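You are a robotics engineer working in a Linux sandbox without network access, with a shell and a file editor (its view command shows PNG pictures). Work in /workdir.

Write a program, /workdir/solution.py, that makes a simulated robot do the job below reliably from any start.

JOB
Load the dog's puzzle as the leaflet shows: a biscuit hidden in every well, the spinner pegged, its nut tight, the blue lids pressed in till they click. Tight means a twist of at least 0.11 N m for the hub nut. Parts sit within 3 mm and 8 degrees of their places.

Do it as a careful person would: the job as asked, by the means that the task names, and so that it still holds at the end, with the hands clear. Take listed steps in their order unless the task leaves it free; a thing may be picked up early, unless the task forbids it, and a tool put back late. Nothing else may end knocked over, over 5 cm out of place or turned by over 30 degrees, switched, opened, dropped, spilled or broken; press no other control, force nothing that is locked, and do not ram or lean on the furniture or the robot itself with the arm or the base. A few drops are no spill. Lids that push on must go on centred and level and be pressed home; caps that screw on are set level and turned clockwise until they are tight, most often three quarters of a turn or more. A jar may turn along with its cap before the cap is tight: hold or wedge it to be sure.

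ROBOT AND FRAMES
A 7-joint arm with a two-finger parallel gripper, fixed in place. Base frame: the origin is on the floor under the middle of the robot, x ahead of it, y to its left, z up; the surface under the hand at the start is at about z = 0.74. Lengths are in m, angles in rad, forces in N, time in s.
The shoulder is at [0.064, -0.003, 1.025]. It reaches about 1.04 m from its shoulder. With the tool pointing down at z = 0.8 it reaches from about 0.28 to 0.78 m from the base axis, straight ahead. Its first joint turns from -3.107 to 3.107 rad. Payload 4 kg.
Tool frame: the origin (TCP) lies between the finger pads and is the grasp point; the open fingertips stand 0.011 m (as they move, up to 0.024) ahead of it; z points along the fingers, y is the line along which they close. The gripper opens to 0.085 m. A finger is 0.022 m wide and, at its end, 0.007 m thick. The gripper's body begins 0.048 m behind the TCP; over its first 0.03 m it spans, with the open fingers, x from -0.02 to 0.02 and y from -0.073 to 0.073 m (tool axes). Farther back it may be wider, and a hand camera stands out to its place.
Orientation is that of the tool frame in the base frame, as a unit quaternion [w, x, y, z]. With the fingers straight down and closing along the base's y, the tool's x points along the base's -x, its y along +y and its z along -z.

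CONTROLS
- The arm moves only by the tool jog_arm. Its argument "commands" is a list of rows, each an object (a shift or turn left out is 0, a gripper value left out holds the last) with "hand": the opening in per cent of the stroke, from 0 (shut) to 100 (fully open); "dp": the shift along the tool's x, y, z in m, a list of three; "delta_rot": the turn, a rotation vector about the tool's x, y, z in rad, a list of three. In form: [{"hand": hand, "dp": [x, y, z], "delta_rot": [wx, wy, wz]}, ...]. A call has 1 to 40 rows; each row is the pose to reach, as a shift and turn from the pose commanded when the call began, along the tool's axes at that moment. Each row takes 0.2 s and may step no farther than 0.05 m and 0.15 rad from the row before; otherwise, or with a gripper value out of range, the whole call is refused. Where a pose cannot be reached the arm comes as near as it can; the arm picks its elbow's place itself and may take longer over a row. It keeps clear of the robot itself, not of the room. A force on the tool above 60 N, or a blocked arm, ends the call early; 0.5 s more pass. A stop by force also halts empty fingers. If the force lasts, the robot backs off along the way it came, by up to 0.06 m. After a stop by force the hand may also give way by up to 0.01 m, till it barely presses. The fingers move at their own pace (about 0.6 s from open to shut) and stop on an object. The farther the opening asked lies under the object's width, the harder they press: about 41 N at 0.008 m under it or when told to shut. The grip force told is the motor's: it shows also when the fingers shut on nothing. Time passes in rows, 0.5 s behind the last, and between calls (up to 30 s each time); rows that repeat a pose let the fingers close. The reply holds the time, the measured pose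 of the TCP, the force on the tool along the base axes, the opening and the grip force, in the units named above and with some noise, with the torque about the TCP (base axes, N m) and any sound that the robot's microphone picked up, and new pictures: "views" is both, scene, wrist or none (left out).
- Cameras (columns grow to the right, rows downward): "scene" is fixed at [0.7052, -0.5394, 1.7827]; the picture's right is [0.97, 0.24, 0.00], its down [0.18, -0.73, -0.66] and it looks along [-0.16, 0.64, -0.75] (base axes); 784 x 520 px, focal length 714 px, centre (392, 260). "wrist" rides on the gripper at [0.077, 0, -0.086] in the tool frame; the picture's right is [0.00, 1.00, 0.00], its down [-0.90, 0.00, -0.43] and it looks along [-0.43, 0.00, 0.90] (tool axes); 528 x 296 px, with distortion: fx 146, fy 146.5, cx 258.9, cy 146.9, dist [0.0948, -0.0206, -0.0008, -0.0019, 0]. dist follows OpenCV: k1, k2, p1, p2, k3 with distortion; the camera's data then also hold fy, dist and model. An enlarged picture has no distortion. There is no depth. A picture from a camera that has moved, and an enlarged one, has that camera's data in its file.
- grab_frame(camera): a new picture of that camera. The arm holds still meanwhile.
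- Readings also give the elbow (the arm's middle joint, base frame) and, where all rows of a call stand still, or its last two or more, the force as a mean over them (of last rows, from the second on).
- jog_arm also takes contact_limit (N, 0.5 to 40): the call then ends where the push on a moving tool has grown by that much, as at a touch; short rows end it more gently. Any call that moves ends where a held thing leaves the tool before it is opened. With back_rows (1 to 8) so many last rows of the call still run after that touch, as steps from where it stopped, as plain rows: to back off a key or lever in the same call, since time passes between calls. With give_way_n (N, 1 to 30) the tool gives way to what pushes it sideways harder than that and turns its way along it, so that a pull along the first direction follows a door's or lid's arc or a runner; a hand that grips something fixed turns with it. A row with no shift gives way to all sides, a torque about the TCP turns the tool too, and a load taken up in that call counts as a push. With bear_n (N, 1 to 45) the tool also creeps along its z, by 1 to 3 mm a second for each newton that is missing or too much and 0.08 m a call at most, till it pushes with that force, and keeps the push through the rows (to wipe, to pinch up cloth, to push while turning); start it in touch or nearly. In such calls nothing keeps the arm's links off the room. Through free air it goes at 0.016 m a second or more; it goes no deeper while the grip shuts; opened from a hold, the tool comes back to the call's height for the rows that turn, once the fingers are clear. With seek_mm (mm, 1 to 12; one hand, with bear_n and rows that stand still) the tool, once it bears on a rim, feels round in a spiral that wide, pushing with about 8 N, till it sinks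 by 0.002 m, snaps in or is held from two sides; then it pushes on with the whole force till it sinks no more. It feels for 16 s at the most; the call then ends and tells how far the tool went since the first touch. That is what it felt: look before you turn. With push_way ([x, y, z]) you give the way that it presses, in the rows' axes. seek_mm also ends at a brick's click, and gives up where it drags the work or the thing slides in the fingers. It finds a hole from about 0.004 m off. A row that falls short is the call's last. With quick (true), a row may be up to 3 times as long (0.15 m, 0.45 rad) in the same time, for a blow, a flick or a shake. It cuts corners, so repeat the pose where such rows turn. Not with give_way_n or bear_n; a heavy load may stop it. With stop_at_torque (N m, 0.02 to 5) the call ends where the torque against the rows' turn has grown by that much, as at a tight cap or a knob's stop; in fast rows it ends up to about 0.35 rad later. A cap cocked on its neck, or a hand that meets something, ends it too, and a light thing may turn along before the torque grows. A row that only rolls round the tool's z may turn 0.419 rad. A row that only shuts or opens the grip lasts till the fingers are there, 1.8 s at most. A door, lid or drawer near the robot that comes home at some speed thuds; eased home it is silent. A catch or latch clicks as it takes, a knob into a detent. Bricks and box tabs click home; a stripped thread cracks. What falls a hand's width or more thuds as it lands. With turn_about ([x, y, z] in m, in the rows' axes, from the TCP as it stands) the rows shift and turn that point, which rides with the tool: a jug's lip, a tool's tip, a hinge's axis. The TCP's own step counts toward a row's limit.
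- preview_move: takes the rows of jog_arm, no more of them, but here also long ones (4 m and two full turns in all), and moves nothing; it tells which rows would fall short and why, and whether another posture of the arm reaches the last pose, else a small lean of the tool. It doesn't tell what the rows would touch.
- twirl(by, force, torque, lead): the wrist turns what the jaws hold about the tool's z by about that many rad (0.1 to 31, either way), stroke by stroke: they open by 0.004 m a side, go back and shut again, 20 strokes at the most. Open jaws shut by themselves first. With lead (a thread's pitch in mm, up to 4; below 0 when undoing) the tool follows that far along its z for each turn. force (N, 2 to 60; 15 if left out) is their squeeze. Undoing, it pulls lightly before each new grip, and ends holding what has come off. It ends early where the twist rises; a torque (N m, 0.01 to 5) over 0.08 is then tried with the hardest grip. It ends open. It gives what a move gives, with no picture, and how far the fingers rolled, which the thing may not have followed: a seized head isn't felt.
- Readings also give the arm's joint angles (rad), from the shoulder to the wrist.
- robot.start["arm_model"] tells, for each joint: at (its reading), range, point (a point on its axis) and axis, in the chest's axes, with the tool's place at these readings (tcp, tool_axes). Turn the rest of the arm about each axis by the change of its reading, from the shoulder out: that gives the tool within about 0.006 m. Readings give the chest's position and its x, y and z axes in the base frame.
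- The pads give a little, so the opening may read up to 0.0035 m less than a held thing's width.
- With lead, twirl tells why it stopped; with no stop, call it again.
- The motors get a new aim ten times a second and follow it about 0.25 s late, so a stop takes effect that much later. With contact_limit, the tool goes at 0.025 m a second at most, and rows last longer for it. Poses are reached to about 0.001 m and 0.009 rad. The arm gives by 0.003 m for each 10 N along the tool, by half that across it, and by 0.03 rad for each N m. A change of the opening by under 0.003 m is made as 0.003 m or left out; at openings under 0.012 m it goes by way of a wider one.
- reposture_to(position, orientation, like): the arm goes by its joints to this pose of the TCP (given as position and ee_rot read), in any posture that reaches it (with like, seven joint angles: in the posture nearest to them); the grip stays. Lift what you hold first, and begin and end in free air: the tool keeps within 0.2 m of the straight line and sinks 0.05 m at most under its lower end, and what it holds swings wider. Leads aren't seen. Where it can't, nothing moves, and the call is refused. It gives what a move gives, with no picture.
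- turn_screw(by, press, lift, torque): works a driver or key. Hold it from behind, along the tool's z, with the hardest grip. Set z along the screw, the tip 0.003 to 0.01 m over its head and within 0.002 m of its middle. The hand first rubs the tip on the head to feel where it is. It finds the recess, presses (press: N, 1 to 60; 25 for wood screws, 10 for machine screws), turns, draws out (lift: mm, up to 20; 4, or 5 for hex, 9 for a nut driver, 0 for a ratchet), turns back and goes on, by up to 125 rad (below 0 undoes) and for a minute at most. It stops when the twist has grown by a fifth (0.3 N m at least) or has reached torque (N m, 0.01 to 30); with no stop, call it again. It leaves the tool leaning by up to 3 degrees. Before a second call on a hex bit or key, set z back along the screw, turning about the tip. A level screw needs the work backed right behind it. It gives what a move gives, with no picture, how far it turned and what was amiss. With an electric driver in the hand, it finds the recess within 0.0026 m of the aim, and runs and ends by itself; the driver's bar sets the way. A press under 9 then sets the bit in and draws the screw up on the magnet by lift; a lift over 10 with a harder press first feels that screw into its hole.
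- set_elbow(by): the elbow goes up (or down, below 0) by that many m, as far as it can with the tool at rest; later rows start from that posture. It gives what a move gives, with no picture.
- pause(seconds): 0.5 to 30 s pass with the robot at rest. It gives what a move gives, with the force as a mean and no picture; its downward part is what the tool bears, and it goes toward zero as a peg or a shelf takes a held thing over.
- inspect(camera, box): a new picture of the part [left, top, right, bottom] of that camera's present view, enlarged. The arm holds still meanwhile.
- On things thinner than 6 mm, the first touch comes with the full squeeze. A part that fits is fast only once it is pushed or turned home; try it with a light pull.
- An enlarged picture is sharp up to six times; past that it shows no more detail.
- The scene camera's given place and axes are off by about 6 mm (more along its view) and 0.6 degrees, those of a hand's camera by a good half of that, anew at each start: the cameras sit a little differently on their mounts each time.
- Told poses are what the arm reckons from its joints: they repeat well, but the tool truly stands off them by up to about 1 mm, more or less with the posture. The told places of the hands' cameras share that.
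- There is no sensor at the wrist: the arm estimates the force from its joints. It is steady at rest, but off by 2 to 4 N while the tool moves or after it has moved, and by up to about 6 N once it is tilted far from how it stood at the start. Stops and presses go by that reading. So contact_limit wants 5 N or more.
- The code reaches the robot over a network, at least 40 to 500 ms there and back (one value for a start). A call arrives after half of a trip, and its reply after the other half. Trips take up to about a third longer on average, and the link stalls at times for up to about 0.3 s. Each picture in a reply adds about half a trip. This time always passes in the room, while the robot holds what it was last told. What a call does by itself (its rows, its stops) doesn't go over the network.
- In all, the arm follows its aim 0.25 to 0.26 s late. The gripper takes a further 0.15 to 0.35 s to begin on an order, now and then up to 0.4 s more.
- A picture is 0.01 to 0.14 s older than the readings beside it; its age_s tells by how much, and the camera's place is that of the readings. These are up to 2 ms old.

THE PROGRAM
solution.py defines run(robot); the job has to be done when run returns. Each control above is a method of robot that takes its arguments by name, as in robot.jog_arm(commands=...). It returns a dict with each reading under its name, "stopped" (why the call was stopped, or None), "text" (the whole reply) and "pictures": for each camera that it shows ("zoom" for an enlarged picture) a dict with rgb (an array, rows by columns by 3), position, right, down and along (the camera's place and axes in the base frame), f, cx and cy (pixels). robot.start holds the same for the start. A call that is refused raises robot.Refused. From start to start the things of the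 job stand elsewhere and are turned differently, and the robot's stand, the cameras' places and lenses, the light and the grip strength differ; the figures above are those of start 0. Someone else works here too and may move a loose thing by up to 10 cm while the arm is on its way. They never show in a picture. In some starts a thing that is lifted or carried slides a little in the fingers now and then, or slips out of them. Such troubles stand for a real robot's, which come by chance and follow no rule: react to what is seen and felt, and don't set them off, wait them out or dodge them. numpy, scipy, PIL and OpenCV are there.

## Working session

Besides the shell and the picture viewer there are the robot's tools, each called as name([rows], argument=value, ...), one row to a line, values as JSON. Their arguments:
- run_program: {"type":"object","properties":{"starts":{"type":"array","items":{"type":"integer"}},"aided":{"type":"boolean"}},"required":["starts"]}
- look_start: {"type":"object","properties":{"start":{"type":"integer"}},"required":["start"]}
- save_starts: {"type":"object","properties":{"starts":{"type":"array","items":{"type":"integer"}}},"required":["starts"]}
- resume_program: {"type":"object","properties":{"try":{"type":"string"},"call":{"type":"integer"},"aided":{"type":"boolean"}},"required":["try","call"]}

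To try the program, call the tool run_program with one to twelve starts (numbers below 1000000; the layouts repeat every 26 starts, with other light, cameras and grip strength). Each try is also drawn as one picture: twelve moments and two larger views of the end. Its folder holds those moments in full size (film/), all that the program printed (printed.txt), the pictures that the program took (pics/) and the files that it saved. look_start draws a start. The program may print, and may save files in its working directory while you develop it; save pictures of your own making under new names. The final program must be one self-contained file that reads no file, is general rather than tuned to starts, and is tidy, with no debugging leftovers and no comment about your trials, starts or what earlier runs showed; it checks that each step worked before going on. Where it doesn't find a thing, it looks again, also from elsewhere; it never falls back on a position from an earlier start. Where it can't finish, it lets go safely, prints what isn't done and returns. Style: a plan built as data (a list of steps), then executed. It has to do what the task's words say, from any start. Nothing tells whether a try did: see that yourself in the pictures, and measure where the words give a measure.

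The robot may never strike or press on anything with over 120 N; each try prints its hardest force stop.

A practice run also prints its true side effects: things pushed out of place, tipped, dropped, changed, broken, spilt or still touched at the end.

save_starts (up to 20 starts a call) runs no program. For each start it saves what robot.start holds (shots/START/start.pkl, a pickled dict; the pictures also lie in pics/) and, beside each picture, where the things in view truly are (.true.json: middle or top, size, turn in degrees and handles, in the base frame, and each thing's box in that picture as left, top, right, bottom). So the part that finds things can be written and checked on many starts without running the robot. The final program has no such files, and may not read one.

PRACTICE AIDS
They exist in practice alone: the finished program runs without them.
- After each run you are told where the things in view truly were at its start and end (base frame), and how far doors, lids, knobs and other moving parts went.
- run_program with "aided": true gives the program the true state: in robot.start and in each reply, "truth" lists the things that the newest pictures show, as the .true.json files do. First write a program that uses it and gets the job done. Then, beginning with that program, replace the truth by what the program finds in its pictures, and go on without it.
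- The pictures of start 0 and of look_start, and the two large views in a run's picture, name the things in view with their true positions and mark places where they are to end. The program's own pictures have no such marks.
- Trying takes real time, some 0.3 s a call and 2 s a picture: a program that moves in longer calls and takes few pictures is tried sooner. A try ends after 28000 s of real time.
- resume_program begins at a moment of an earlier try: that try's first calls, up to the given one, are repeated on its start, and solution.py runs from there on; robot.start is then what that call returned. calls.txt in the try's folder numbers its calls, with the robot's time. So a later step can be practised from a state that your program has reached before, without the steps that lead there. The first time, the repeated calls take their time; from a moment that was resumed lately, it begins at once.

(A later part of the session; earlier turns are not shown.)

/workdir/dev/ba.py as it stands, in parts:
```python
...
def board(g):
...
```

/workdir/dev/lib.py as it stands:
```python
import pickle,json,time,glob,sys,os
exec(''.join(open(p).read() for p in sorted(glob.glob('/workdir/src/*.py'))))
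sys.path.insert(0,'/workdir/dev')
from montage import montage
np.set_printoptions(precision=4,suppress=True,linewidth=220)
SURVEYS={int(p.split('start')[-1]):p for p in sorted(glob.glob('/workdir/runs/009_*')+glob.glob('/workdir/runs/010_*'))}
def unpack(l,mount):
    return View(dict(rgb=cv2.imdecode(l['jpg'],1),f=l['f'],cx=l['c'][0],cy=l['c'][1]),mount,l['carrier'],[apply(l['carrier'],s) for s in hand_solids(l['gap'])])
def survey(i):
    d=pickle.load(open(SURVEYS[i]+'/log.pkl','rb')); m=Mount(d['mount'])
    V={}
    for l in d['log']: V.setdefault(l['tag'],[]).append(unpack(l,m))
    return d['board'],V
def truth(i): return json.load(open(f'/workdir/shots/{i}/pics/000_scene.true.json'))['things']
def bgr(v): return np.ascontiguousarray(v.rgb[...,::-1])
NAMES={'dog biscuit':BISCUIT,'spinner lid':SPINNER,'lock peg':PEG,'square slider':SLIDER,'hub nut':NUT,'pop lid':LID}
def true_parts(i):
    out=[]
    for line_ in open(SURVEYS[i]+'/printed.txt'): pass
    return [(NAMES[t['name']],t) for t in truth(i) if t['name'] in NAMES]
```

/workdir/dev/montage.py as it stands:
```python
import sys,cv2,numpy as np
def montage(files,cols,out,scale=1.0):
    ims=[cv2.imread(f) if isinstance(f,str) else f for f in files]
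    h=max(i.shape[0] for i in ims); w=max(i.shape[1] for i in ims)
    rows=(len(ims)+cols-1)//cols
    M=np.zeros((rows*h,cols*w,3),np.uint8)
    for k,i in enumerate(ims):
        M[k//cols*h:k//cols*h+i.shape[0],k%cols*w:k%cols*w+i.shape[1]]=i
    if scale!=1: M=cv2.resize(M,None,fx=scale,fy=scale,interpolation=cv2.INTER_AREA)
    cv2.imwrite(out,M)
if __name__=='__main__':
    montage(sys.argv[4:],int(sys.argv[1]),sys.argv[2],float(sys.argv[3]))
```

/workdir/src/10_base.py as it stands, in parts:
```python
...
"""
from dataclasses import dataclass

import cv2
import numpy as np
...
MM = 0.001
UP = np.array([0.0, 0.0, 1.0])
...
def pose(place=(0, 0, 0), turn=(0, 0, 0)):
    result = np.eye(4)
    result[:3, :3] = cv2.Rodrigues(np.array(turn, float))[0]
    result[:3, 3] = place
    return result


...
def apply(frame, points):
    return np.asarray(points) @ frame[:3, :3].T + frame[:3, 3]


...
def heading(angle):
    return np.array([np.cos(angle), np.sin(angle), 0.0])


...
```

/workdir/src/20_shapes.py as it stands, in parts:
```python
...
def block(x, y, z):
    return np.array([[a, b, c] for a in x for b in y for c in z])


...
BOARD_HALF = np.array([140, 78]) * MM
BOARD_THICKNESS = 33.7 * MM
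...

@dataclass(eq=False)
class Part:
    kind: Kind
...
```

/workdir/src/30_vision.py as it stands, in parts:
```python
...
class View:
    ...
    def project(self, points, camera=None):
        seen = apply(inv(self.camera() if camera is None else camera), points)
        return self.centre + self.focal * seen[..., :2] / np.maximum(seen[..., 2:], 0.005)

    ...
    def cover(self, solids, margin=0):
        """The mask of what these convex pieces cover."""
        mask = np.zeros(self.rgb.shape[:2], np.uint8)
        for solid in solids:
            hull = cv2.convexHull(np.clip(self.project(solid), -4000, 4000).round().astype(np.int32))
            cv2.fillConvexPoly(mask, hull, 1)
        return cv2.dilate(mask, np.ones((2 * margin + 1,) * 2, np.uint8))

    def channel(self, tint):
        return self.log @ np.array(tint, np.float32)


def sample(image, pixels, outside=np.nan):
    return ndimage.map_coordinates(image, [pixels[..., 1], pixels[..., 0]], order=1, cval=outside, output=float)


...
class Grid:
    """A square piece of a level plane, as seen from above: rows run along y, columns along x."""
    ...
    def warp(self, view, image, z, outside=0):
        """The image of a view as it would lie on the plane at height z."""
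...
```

View /workdir/tmp/m.png

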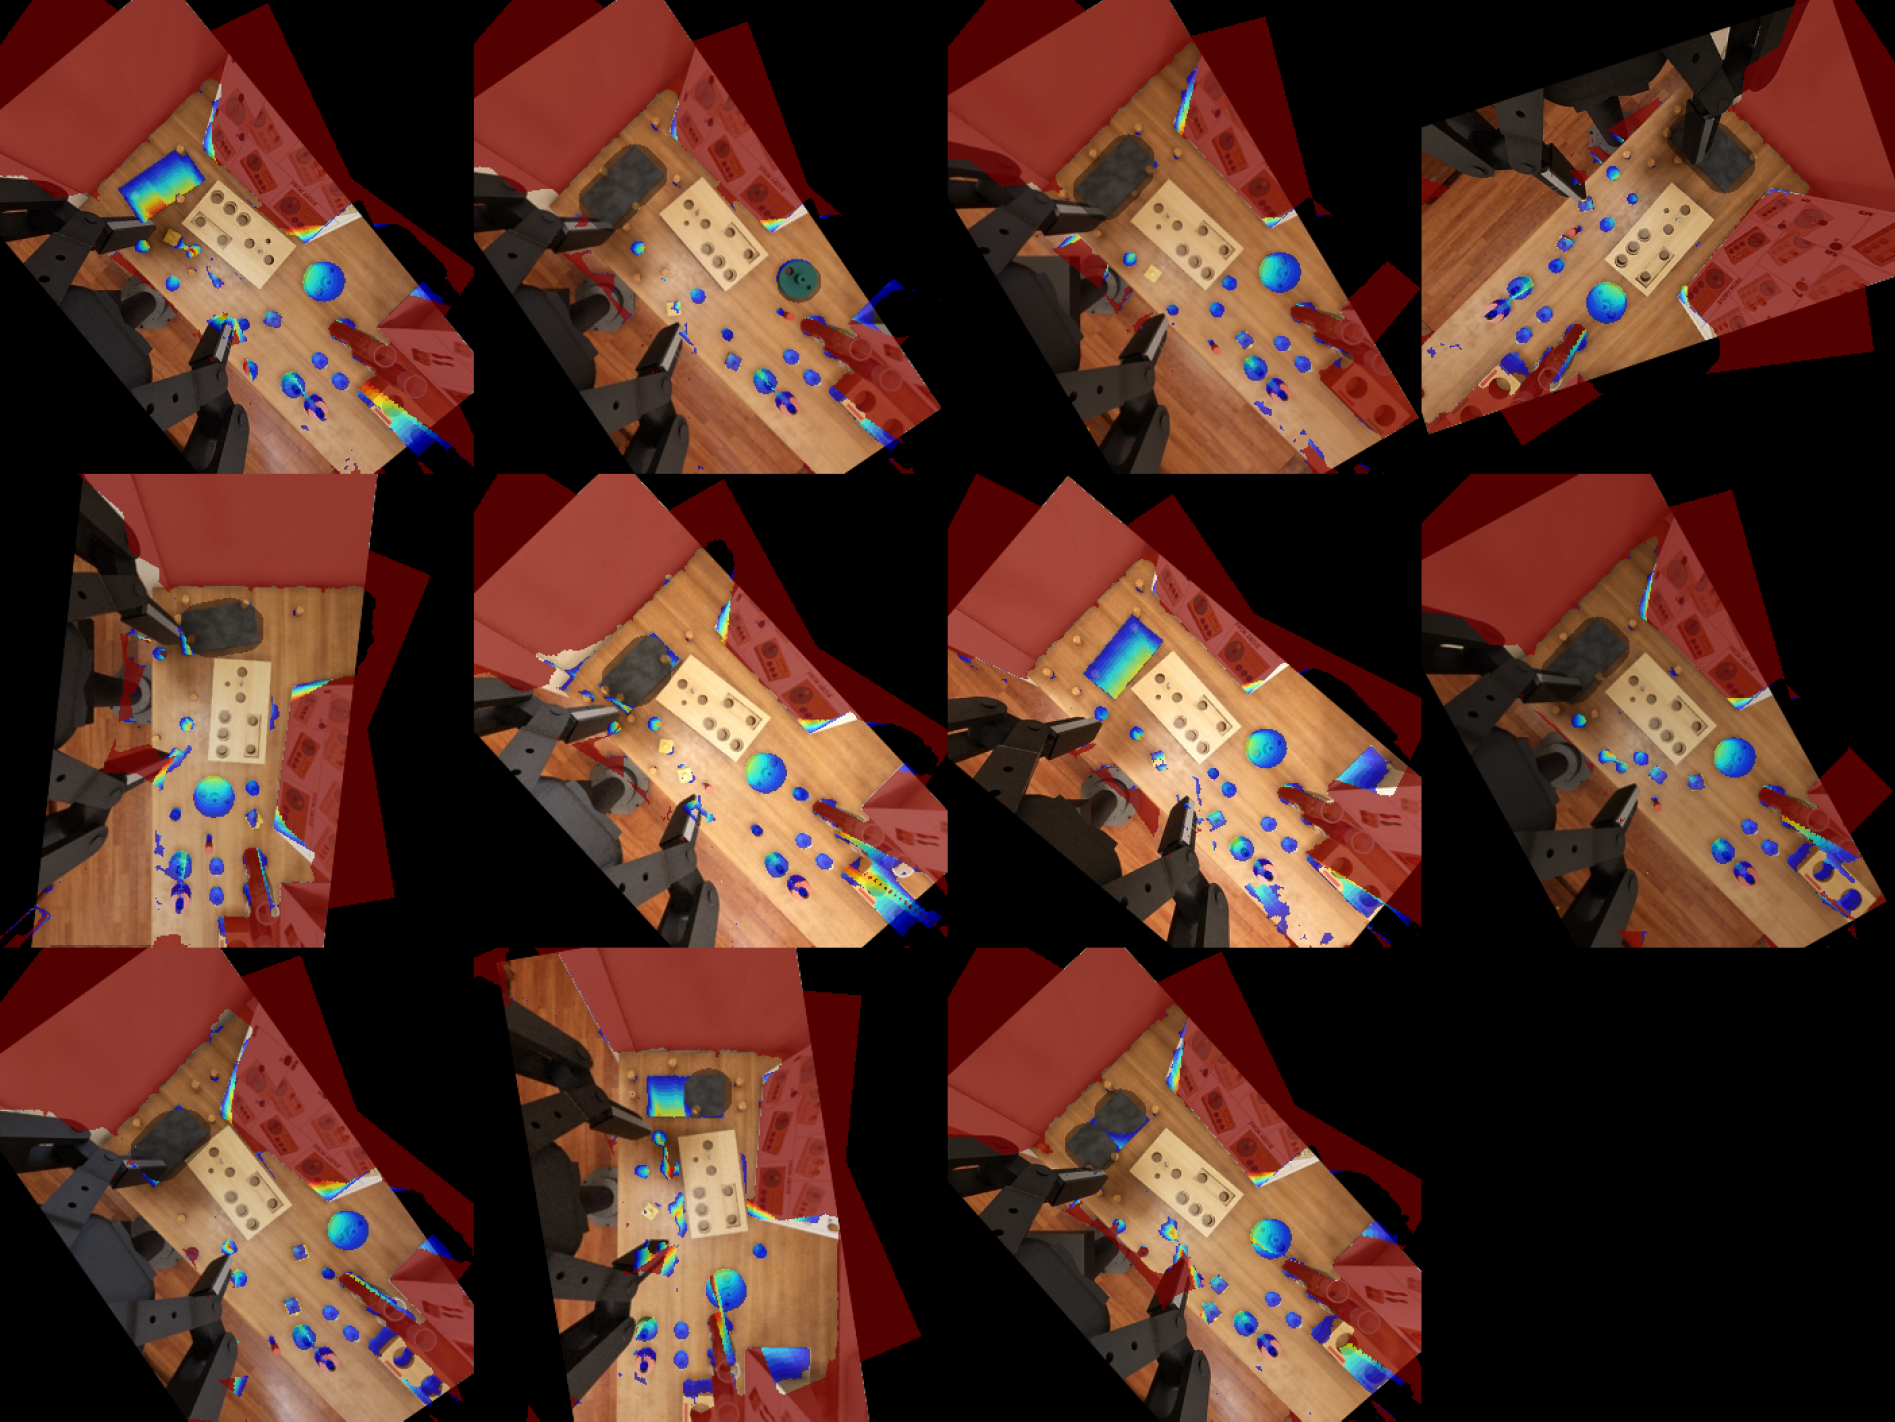

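```bash
cd /workdir && cat > src/36_room.py <<'EOF'
# ------------------------------------------------------------------------------------------------------ obstacles

REDNESS, LIGHTNESS = (1, -1, 0), (0.4, 0.4, 0.2)
CLUTTER_HEIGHT = 0.13


@dataclass
class Slab:
    """A wall, or a card that leans back. Its frame stands in the middle of its foot, with x pointing out of it."""
    foot: np.ndarray
    half_length: float
    slope: float

    def distances(self, points):
        x, y, z = apply(inv(self.foot), points).T
        ahead, beside = x * np.sin(self.slope) + z * np.cos(self.slope), abs(y) - self.half_length
        return np.hypot(ahead.clip(0), beside.clip(0)) + np.maximum(ahead, beside).clip(None, 0)


def slope_of(views, foot, half_length):
    """The slope at which the pictures agree on what is printed behind a foot line; upright where they never do."""
    along, up = np.meshgrid(np.arange(-half_length, half_length, 3 * MM), np.arange(0.02, 0.17, 3 * MM))
    lights = [np.where(view.cover(view.hidden_by, 3), np.nan, view.channel(LIGHTNESS)) for view in views]
    best = (0.45, np.pi / 2)
    for slope in np.radians(np.arange(40, 85, 1.5)):
        points = apply(foot, np.stack([-up * np.cos(slope), along, up * np.sin(slope)], axis=-1))
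        faces = [sample(light, view.project(points)) for view, light in zip(views, lights)]
        faces = [face - ndimage.gaussian_filter(face, 3, truncate=2) for face in faces]
        pairs = np.hstack([np.array([a.ravel(), b.ravel()]) for a, b in combinations(faces, 2)])
        pairs = pairs[:, np.isfinite(pairs).all(axis=0)]
        if pairs.shape[1] > 500 and pairs.std() > 0.04:
            best = max(best, (np.corrcoef(pairs)[0, 1], slope))
    return best[1]


def find_slabs(views, board):
    """Walls and cards, from the long straight lines at which the table gives way to something pale in all pictures."""
    table = board[2, 3] - BOARD_THICKNESS
    grid = Grid(board[:3, 3], 0.66, 3 * MM)
    tops = [[np.where(grid.seen(view, table, [board_solid(board)]), grid.warp(view, view.channel(tint), table), np.nan)
             .astype(np.float32) for tint in (REDNESS, LIGHTNESS)] for view in views]
    middle = (grid.size - 1) / 2
    lines = []
    for degrees in np.arange(0, 360):
        turn = cv2.getRotationMatrix2D((middle, middle), float(degrees), 1)
        steps = []
        for top in tops:
            red, light = (cv2.warpAffine(image, turn, image.shape, flags=cv2.INTER_NEAREST, borderValue=np.nan) for image in top)
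            steps.append(np.minimum(np.roll(red, -2, 1) - np.roll(red, 2, 1), np.roll(light, 5, 1) - np.roll(light, -5, 1) + 0.05))
        step = np.nan_to_num(np.fmin.reduce(steps)).clip(0, 0.2)[:, :int(middle)]
        column = step.sum(axis=0).argmax()
        rows = ndimage.binary_closing(ndimage.binary_opening(step[:, column] > 0.07, np.ones(4)), np.ones(25))
        runs, count = ndimage.label(rows)
        if count:
            run = np.flatnonzero(runs == np.bincount(runs)[1:].argmax() + 1)
            offset = (np.array([column, run.mean(), middle]) - middle) * grid.cell
            foot = pose([*board[:2, 3], table], (0, 0, np.radians(degrees))) @ pose(offset)
            lines.append((step[run, column].sum(), foot, len(run) * grid.cell / 2))
    slabs = []
    for _, foot, half_length in sorted(lines, key=lambda found: -found[0]):
        if half_length > 0.13 and all(slab.distances(foot[None, :3, 3])[0] > 0.03 for slab in slabs):
            slope = slope_of(views, foot, half_length)
            slabs.append(Slab(foot, half_length + (0.015 if slope < np.pi / 2 else 0.2), slope))
    return slabs


def find_clutter(views, grid, table):
    """The cells on which something tall and dark stands, such as a filled jar."""
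    odd, grey, seen = [], [], []
    for view in views:
        red, light = (grid.warp(view, view.channel(tint), table, None) for tint in (REDNESS, LIGHTNESS))
        seen.append(grid.seen(view, table))
        red, light = (image - usual(image, seen[-1], 0.1 / grid.cell) for image in (red, light))
        odd.append((light < -0.18) & (red > -0.13) | ~seen[-1])
    cells = np.all(odd, axis=0) & (np.sum(seen, axis=0) > 1)
    return with_disc(with_disc(cells, cv2.MORPH_CLOSE, 0.008 / grid.cell), cv2.MORPH_OPEN, 0.018 / grid.cell)


def usual(image, seen, radius):
    """The median round each cell."""
    filled = np.where(seen, image, np.median(image[seen]))
    low = filled.min()
    return cv2.medianBlur(np.clip(80 * (filled - low), 0, 255).astype(np.uint8), 2 * int(radius) + 1) / 80 + low


def with_disc(mask, operation, radius):
    disc = cv2.getStructuringElement(cv2.MORPH_ELLIPSE, (2 * int(round(radius)) + 1,) * 2)
    return cv2.morphologyEx(mask.astype(np.uint8), operation, disc) > 0


EOF
python - <<'EOF'
s=open('/workdir/src/10_base.py').read()
s=s.replace("from dataclasses import dataclass\n","from dataclasses import dataclass\nfrom itertools import combinations\n")
open('/workdir/src/10_base.py','w').write(s)
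s=open('/workdir/src/20_shapes.py').read()
s=s.replace('''@dataclass(eq=False)
class Part:''','''def board_solid(board):
    return apply(board, block((-BOARD_HALF[0], BOARD_HALF[0]), (-BOARD_HALF[1], BOARD_HALF[1]), (-BOARD_THICKNESS, 0)))


@dataclass(eq=False)
class Part:''')
open('/workdir/src/20_shapes.py','w').write(s)
EOF
cd dev && cat > t_map.py <<'EOF'
exec(open('lib.py').read())
ims=[]
for i in SURVEYS:
    b,V=survey(i); table=b[2,3]-BOARD_THICKNESS
    grid=Grid(b[:3,3],0.7,0.004); t0=time.time()
    S=find_slabs(V['wide'],b); C=find_clutter(V['wide'],grid,table)
    print(i,round(time.time()-t0,1),[(round(norm(s.foot[:2,3]-b[:2,3]),3),round(s.distances(b[None,:3,3]-UP*0.034)[0]/np.sin(s.slope),3),round(s.half_length,3),round(np.degrees(s.slope))) for s in S])
    top=grid.warp(V['wide'][0],bgr(V['wide'][0]),table)
    P=np.c_[grid.xy.reshape(-1,2),np.full(grid.size**2,table)]
    for s in S:
        m=(s.distances(P)<0).reshape(grid.size,-1); top[m]=top[m]*0.6+np.array([100,0,0])
    top[C]=top[C]*0.4+np.array([0,150,0])
    ims.append(np.ascontiguousarray(top[::-1]))
montage(ims,4,'/workdir/tmp/m.png',1.35)
EOF
python t_map.py | sed 's/np.float64//g'
```

```text
0 1.1 [((0.396), (0.396), 0.432, 90), ((0.135), (0.126), 0.231, 63), ((0.66), (0.66), 0.221, 80)]
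19 1.1 [((0.163), (0.132), 0.229, 64), ((0.408), (0.408), 0.434, 90), ((0.657), (0.657), 0.223, 80)]
10 1.0 [((0.419), (0.402), 0.51, 90), ((0.211), (0.201), 0.229, 64), ((0.66), (0.66), 0.251, 84)]
11 1.0 [((0.192), (0.153), 0.228, 61), ((0.428), (0.426), 0.356, 90), ((0.66), (0.66), 0.356, 90)]
21 1.0 [((0.381), (0.369), 0.508, 90), ((0.195), (0.153), 0.228, 61), ((0.67), (0.66), 0.288, 49)]
23 1.0 [((0.369), (0.363), 0.514, 90), ((0.175), (0.171), 0.228, 63), ((0.657), (0.657), 0.252, 40)]
25 1.1 [((0.206), (0.168), 0.228, 61), ((0.411), (0.411), 0.458, 90), ((0.535), (0.393), 0.364, 90), ((0.664), (0.66), 0.177, 40)]
4 1.1 [((0.175), (0.168), 0.229, 63), ((0.405), (0.393), 0.44, 90), ((0.66), (0.66), 0.212, 84)]
5 1.1 [((0.374), (0.363), 0.431, 90), ((0.137), (0.135), 0.228, 61), ((0.657), (0.657), 0.238, 42)]
7 1.1 [((0.557), (0.384), 0.422, 90), ((0.399), (0.396), 0.457, 90), ((0.197), (0.129), 0.21, 61)]
8 1.0 [((0.409), (0.405), 0.492, 90), ((0.169), (0.156), 0.229, 61), ((0.66), (0.66), 0.212, 54)]
```

View /workdir/tmp/m.png

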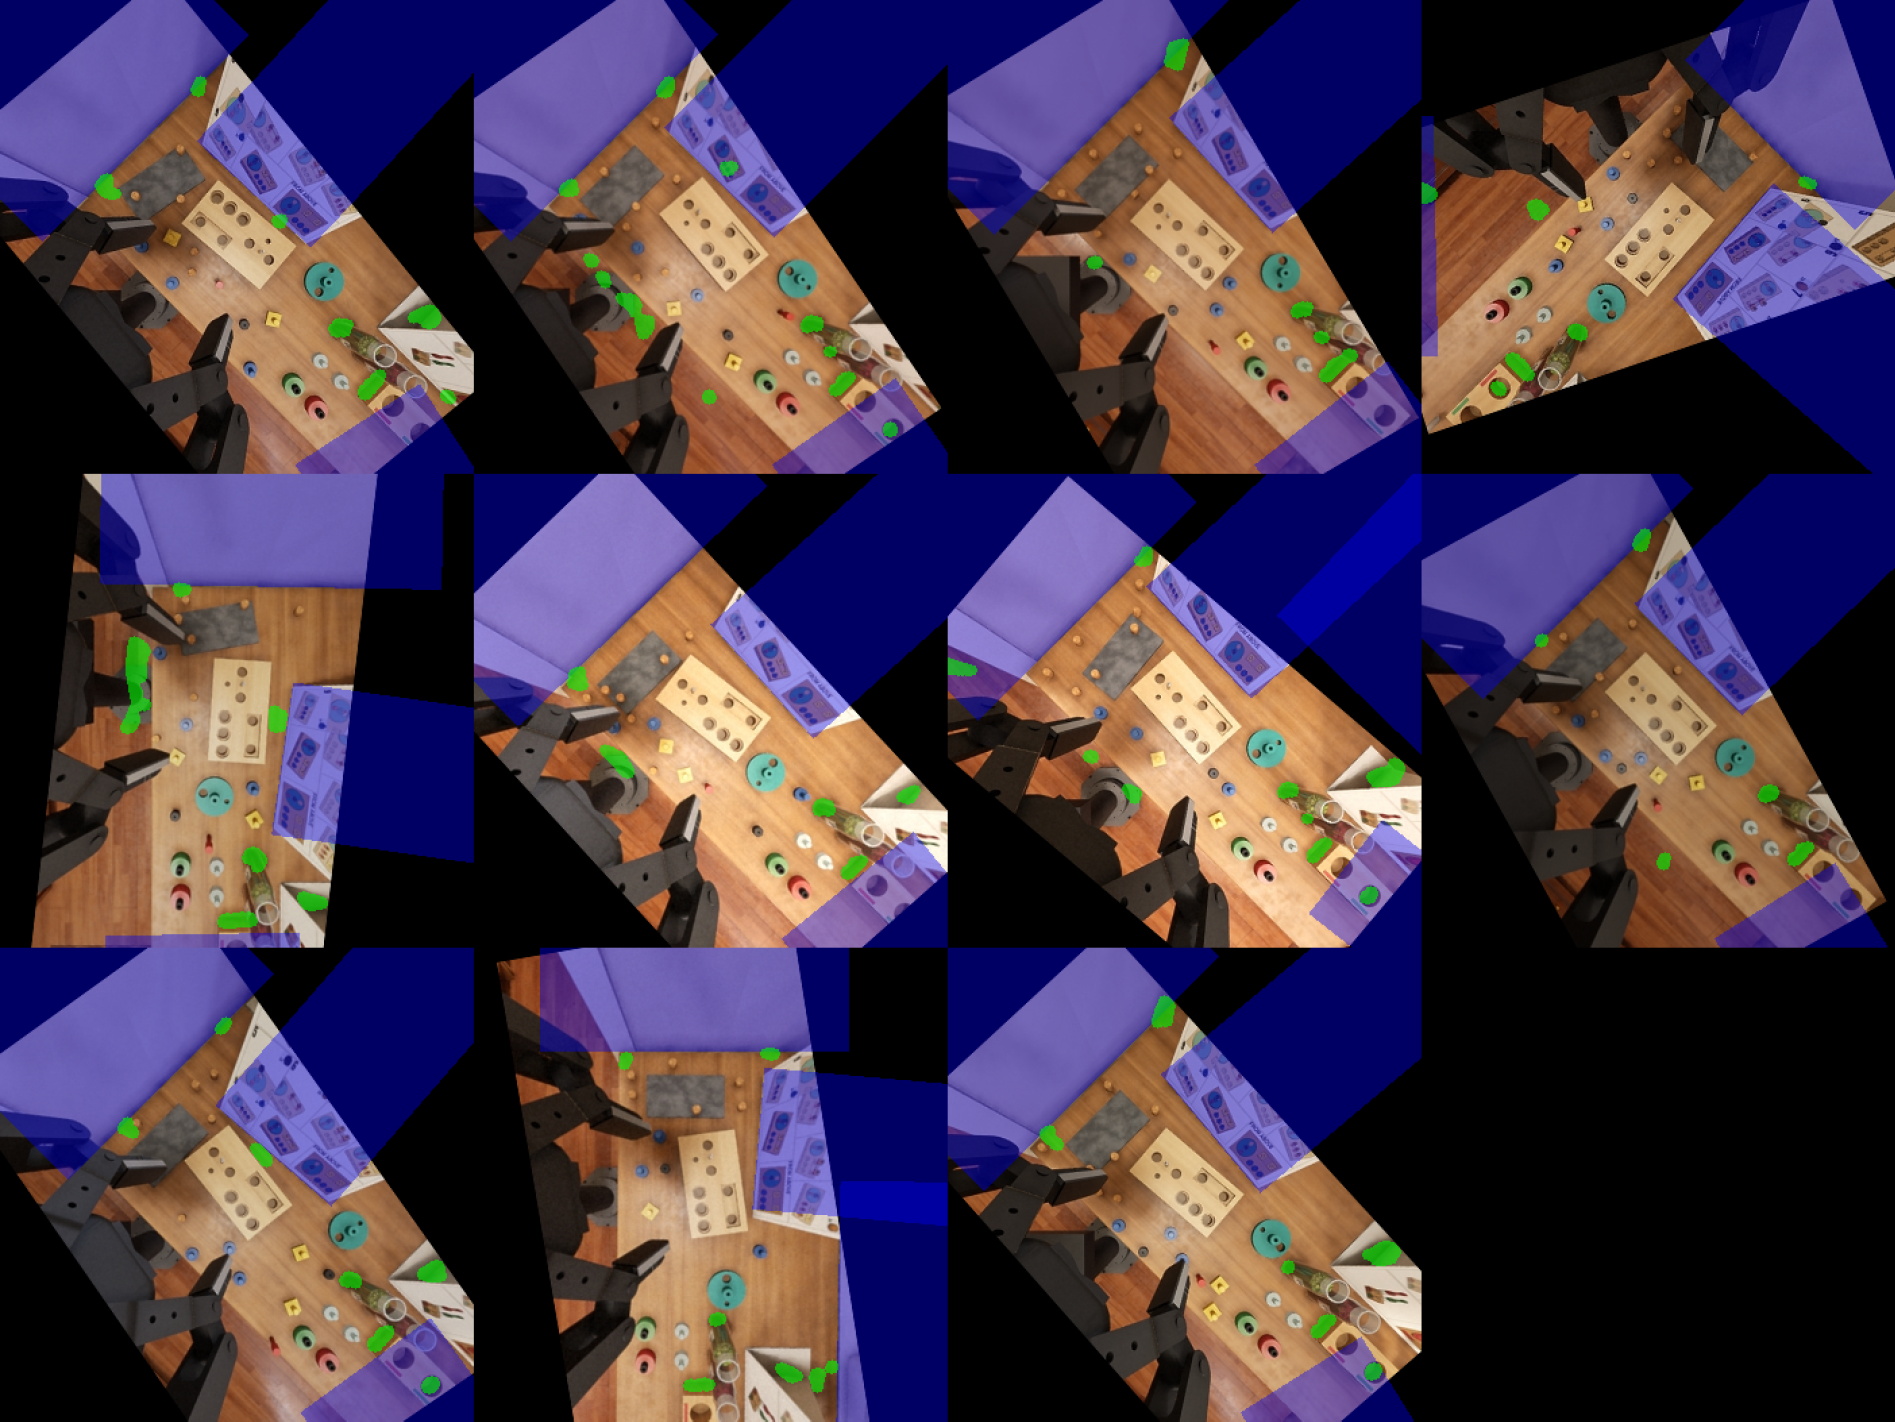

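```bash
cd /workdir/dev && cat > t_jar.py <<'EOF'
exec(open('lib.py').read())
ims=[]
def sweep(views,grid,table,cover):
    best=np.zeros((grid.size,)*2); H=best.copy()
    chans=[np.dstack([v.channel(LIGHTNESS),2*v.channel((1,-1,0)),2*v.channel((0,1,-1))]) for v in views]
    blur=lambda x,s: cv2.GaussianBlur(x,(0,0),s/grid.cell)
    for z in np.arange(0.06,0.16,0.004):
        D=[]
        for v,c in zip(views,chans):
            t=grid.warp(v,c,table+z,None); D.append((t-blur(t,0.006))*grid.seen(v,table+z,cover)[...,None])
        D=[np.tanh(d/0.1).astype(np.float32) for d in D]
        E=[blur((d*d).sum(-1),0.02) for d in D]
        s=np.min([blur((D[a]*D[b]).sum(-1),0.02)/np.sqrt((E[a]+0.1)*(E[b]+0.1)) for a,b in combinations(range(len(D)),2)],axis=0)
        H[s>best]=z; best=np.maximum(best,s)
    return best,H
for i in SURVEYS:
    b,V=survey(i); table=b[2,3]-BOARD_THICKNESS
    grid=Grid(b[:3,3],0.7,0.004); t0=time.time()
    best,H=sweep(V['wide'],grid,table,[board_solid(b)])
    pk=(best==ndimage.maximum_filter(best,15))&(best>0.2)
    print(i,round(time.time()-t0,1),sorted([(round(float(s),2),round(float(h),3)) for s,h in zip(best[pk],H[pk])],reverse=True)[:8])
    top=grid.warp(V['wide'][0],bgr(V['wide'][0]),table)
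    hm=cv2.applyColorMap(np.clip(best/0.6*255,0,255).astype(np.uint8),cv2.COLORMAP_JET)
    im=np.where((best>0.15)[...,None],(0.35*top+0.65*hm),top).astype(np.uint8)
    ims.append(np.ascontiguousarray(im[::-1]))
montage(ims,4,'/workdir/tmp/m.png',1.35)
EOF
python t_jar.py
```

```text
0 0.7 [(0.69, 0.06), (0.64, 0.06), (0.52, 0.06), (0.51, 0.06), (0.47, 0.06), (0.42, 0.06), (0.4, 0.064), (0.39, 0.116)]
19 0.6 [(0.68, 0.06), (0.64, 0.06), (0.62, 0.06), (0.61, 0.084), (0.6, 0.06), (0.5, 0.096), (0.46, 0.06), (0.45, 0.06)]
10 0.6 [(0.75, 0.06), (0.71, 0.06), (0.63, 0.06), (0.6, 0.06), (0.59, 0.064), (0.5, 0.064), (0.42, 0.06), (0.38, 0.06)]
11 0.6 [(0.69, 0.06), (0.65, 0.06), (0.63, 0.06), (0.62, 0.06), (0.52, 0.06), (0.48, 0.064), (0.46, 0.076), (0.44, 0.116)]
21 0.6 [(0.71, 0.06), (0.62, 0.06), (0.52, 0.06), (0.46, 0.06), (0.43, 0.06), (0.42, 0.06), (0.41, 0.08), (0.41, 0.06)]
23 0.6 [(0.7, 0.06), (0.63, 0.06), (0.5, 0.06), (0.49, 0.064), (0.36, 0.06), (0.22, 0.072)]
25 0.6 [(0.76, 0.06), (0.74, 0.06), (0.67, 0.06), (0.67, 0.06), (0.59, 0.06), (0.44, 0.06), (0.4, 0.06), (0.39, 0.06)]
4 0.6 [(0.76, 0.06), (0.74, 0.06), (0.68, 0.06), (0.65, 0.06), (0.63, 0.06), (0.56, 0.06), (0.48, 0.06), (0.47, 0.06)]
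5 0.6 [(0.68, 0.06), (0.6, 0.08), (0.45, 0.06), (0.44, 0.12), (0.43, 0.06), (0.41, 0.06), (0.33, 0.06), (0.3, 0.076)]
7 0.6 [(0.61, 0.06), (0.61, 0.06), (0.61, 0.06), (0.52, 0.128), (0.39, 0.12), (0.39, 0.08), (0.34, 0.06), (0.26, 0.06)]
8 0.6 [(0.61, 0.06), (0.59, 0.06), (0.55, 0.064), (0.49, 0.06), (0.48, 0.06), (0.42, 0.096), (0.37, 0.064), (0.33, 0.06)]
```

View /workdir/tmp/m.png

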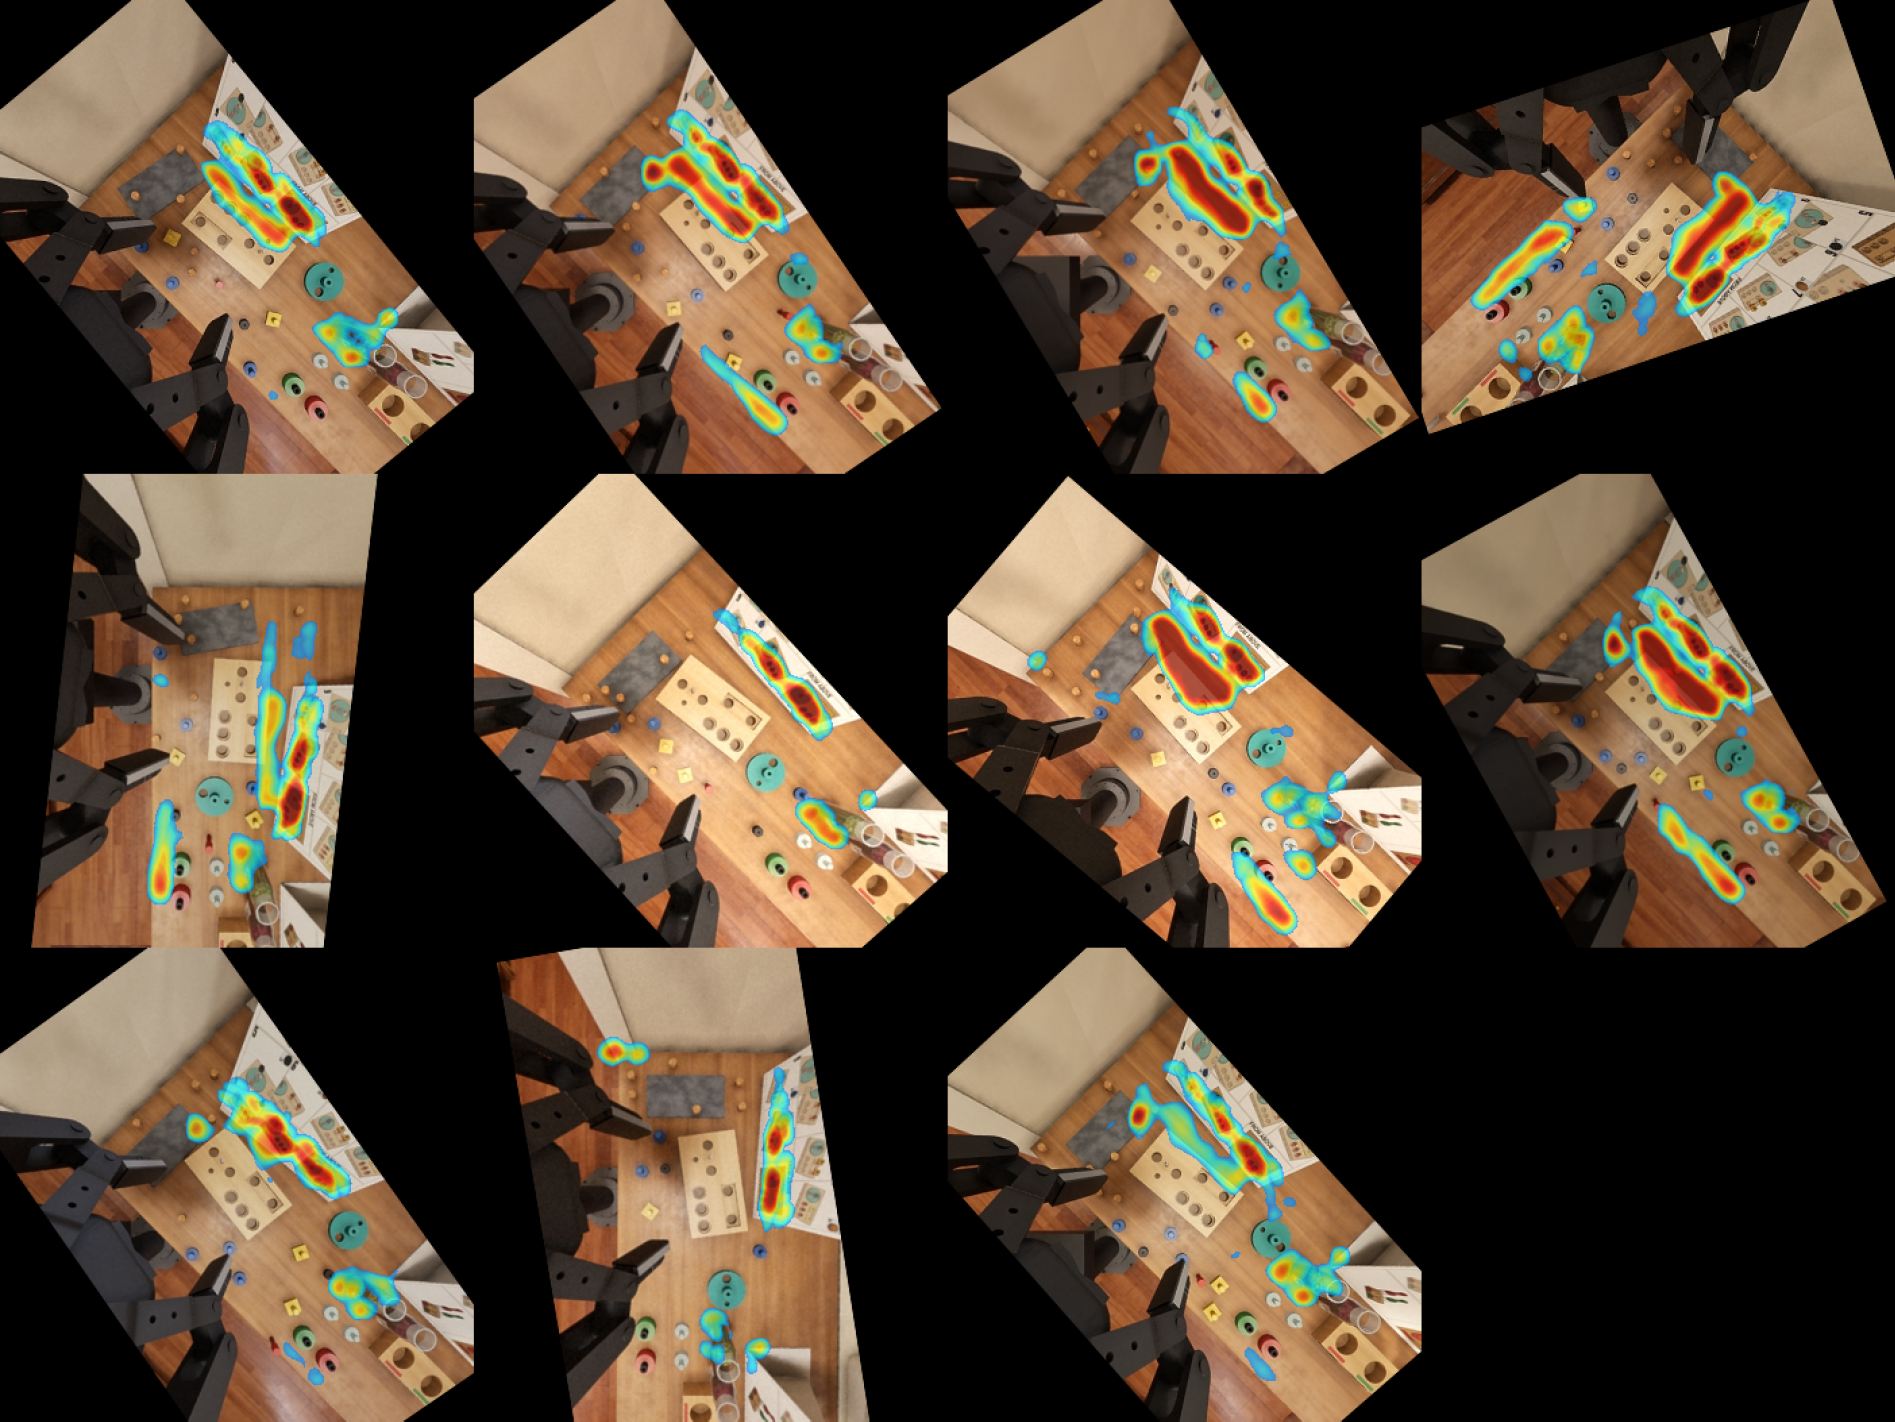

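```bash
cd /workdir/dev && cat > t_jar.py <<'EOF'
exec(open('lib.py').read())
def find_jars(views,grid,table,radii=(0.024,0.028,0.032)):
    ways=np.array([heading(a)[1::-1] for a in np.arange(16)*np.pi/8])/grid.cell
    best=np.zeros((grid.size,)*2); H=best.copy(); R=best.copy()
    pale=[v.channel((-0.3,0,1)) for v in views]
    for z in np.arange(0.08,0.15,0.004):
        ridges=[]
        for v,p in zip(views,pale):
            t=grid.warp(v,p,table+z,None)
            ridges.append((cv2.morphologyEx(t,cv2.MORPH_TOPHAT,np.ones((5,5)))).clip(0,0.15)*grid.seen(v,table+z))
        for r in radii:
            k=np.zeros((41,41),np.float32); d=np.hypot(*np.mgrid[-20:21,-20:21])*grid.cell
            on=np.exp(-((d-r)/0.002)**2); off=np.exp(-((d-r-0.008)/0.003)**2)+np.exp(-((d-r+0.008)/0.003)**2)
            k=(on/on.sum()-off/off.sum()).astype(np.float32)
            s=np.sort([cv2.filter2D(x.astype(np.float32),-1,k) for x in ridges],axis=0)[-2]
            m=s>best; H[m]=z; R[m]=r; best[m]=s[m]
    return best,H,R
ims=[]
for i in SURVEYS:
    b,V=survey(i); table=b[2,3]-BOARD_THICKNESS
    grid=Grid(b[:3,3],0.65,0.003); t0=time.time()
    best,H,R=find_jars(V['wide'],grid,table,(0.022,0.025,0.028,0.031))
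    pk=(best==ndimage.maximum_filter(best,31))&(best>0.02)
    print(i,round(time.time()-t0,1),sorted([(round(float(s),3),round(float(h),3),float(r),round(float(norm(xy-b[:2,3])),2)) for s,h,r,xy in zip(best[pk],H[pk],R[pk],grid.xy[pk])],reverse=True)[:5])
EOF
python t_jar.py
```

```text
0 2.9 [(0.102, 0.112, 0.025, 0.41), (0.091, 0.112, 0.025, 0.51), (0.044, 0.1, 0.025, 0.11), (0.039, 0.096, 0.022, 0.08), (0.038, 0.1, 0.025, 0.17)]
19 2.8 [(0.084, 0.108, 0.025, 0.41), (0.046, 0.116, 0.022, 0.49), (0.037, 0.084, 0.031, 0.14), (0.035, 0.092, 0.028, 0.21), (0.033, 0.132, 0.025, 0.15)]
10 2.8 [(0.066, 0.116, 0.022, 0.41), (0.036, 0.148, 0.025, 0.12), (0.036, 0.096, 0.031, 0.19), (0.035, 0.136, 0.022, 0.34), (0.034, 0.104, 0.022, 0.2)]
11 2.9 [(0.101, 0.112, 0.025, 0.38), (0.041, 0.1, 0.028, 0.13), (0.038, 0.112, 0.022, 0.24), (0.037, 0.096, 0.025, 0.24), (0.037, 0.084, 0.022, 0.1)]
21 2.9 [(0.094, 0.112, 0.022, 0.44), (0.085, 0.112, 0.022, 0.53), (0.045, 0.092, 0.022, 0.09), (0.038, 0.092, 0.022, 0.25), (0.037, 0.08, 0.022, 0.19)]
23 3.0 [(0.075, 0.116, 0.022, 0.44), (0.064, 0.116, 0.022, 0.53), (0.036, 0.116, 0.025, 0.36), (0.034, 0.104, 0.022, 0.15), (0.034, 0.092, 0.022, 0.08)]
25 3.0 [(0.086, 0.108, 0.025, 0.5), (0.081, 0.108, 0.025, 0.4), (0.043, 0.136, 0.025, 0.11), (0.039, 0.088, 0.022, 0.09), (0.032, 0.116, 0.022, 0.48)]
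4 2.9 [(0.089, 0.108, 0.025, 0.42), (0.04, 0.144, 0.025, 0.12), (0.037, 0.1, 0.028, 0.2), (0.037, 0.08, 0.028, 0.18), (0.035, 0.108, 0.022, 0.51)]
5 2.9 [(0.104, 0.108, 0.025, 0.45), (0.093, 0.116, 0.022, 0.54), (0.042, 0.08, 0.025, 0.16), (0.038, 0.112, 0.022, 0.15), (0.033, 0.144, 0.025, 0.12)]
7 2.9 [(0.106, 0.104, 0.025, 0.43), (0.096, 0.112, 0.025, 0.51), (0.047, 0.092, 0.022, 0.09), (0.04, 0.08, 0.025, 0.23), (0.038, 0.144, 0.022, 0.2)]
8 2.8 [(0.096, 0.112, 0.025, 0.41), (0.08, 0.124, 0.022, 0.49), (0.037, 0.112, 0.028, 0.15), (0.036, 0.108, 0.028, 0.21), (0.036, 0.092, 0.022, 0.1)]
```

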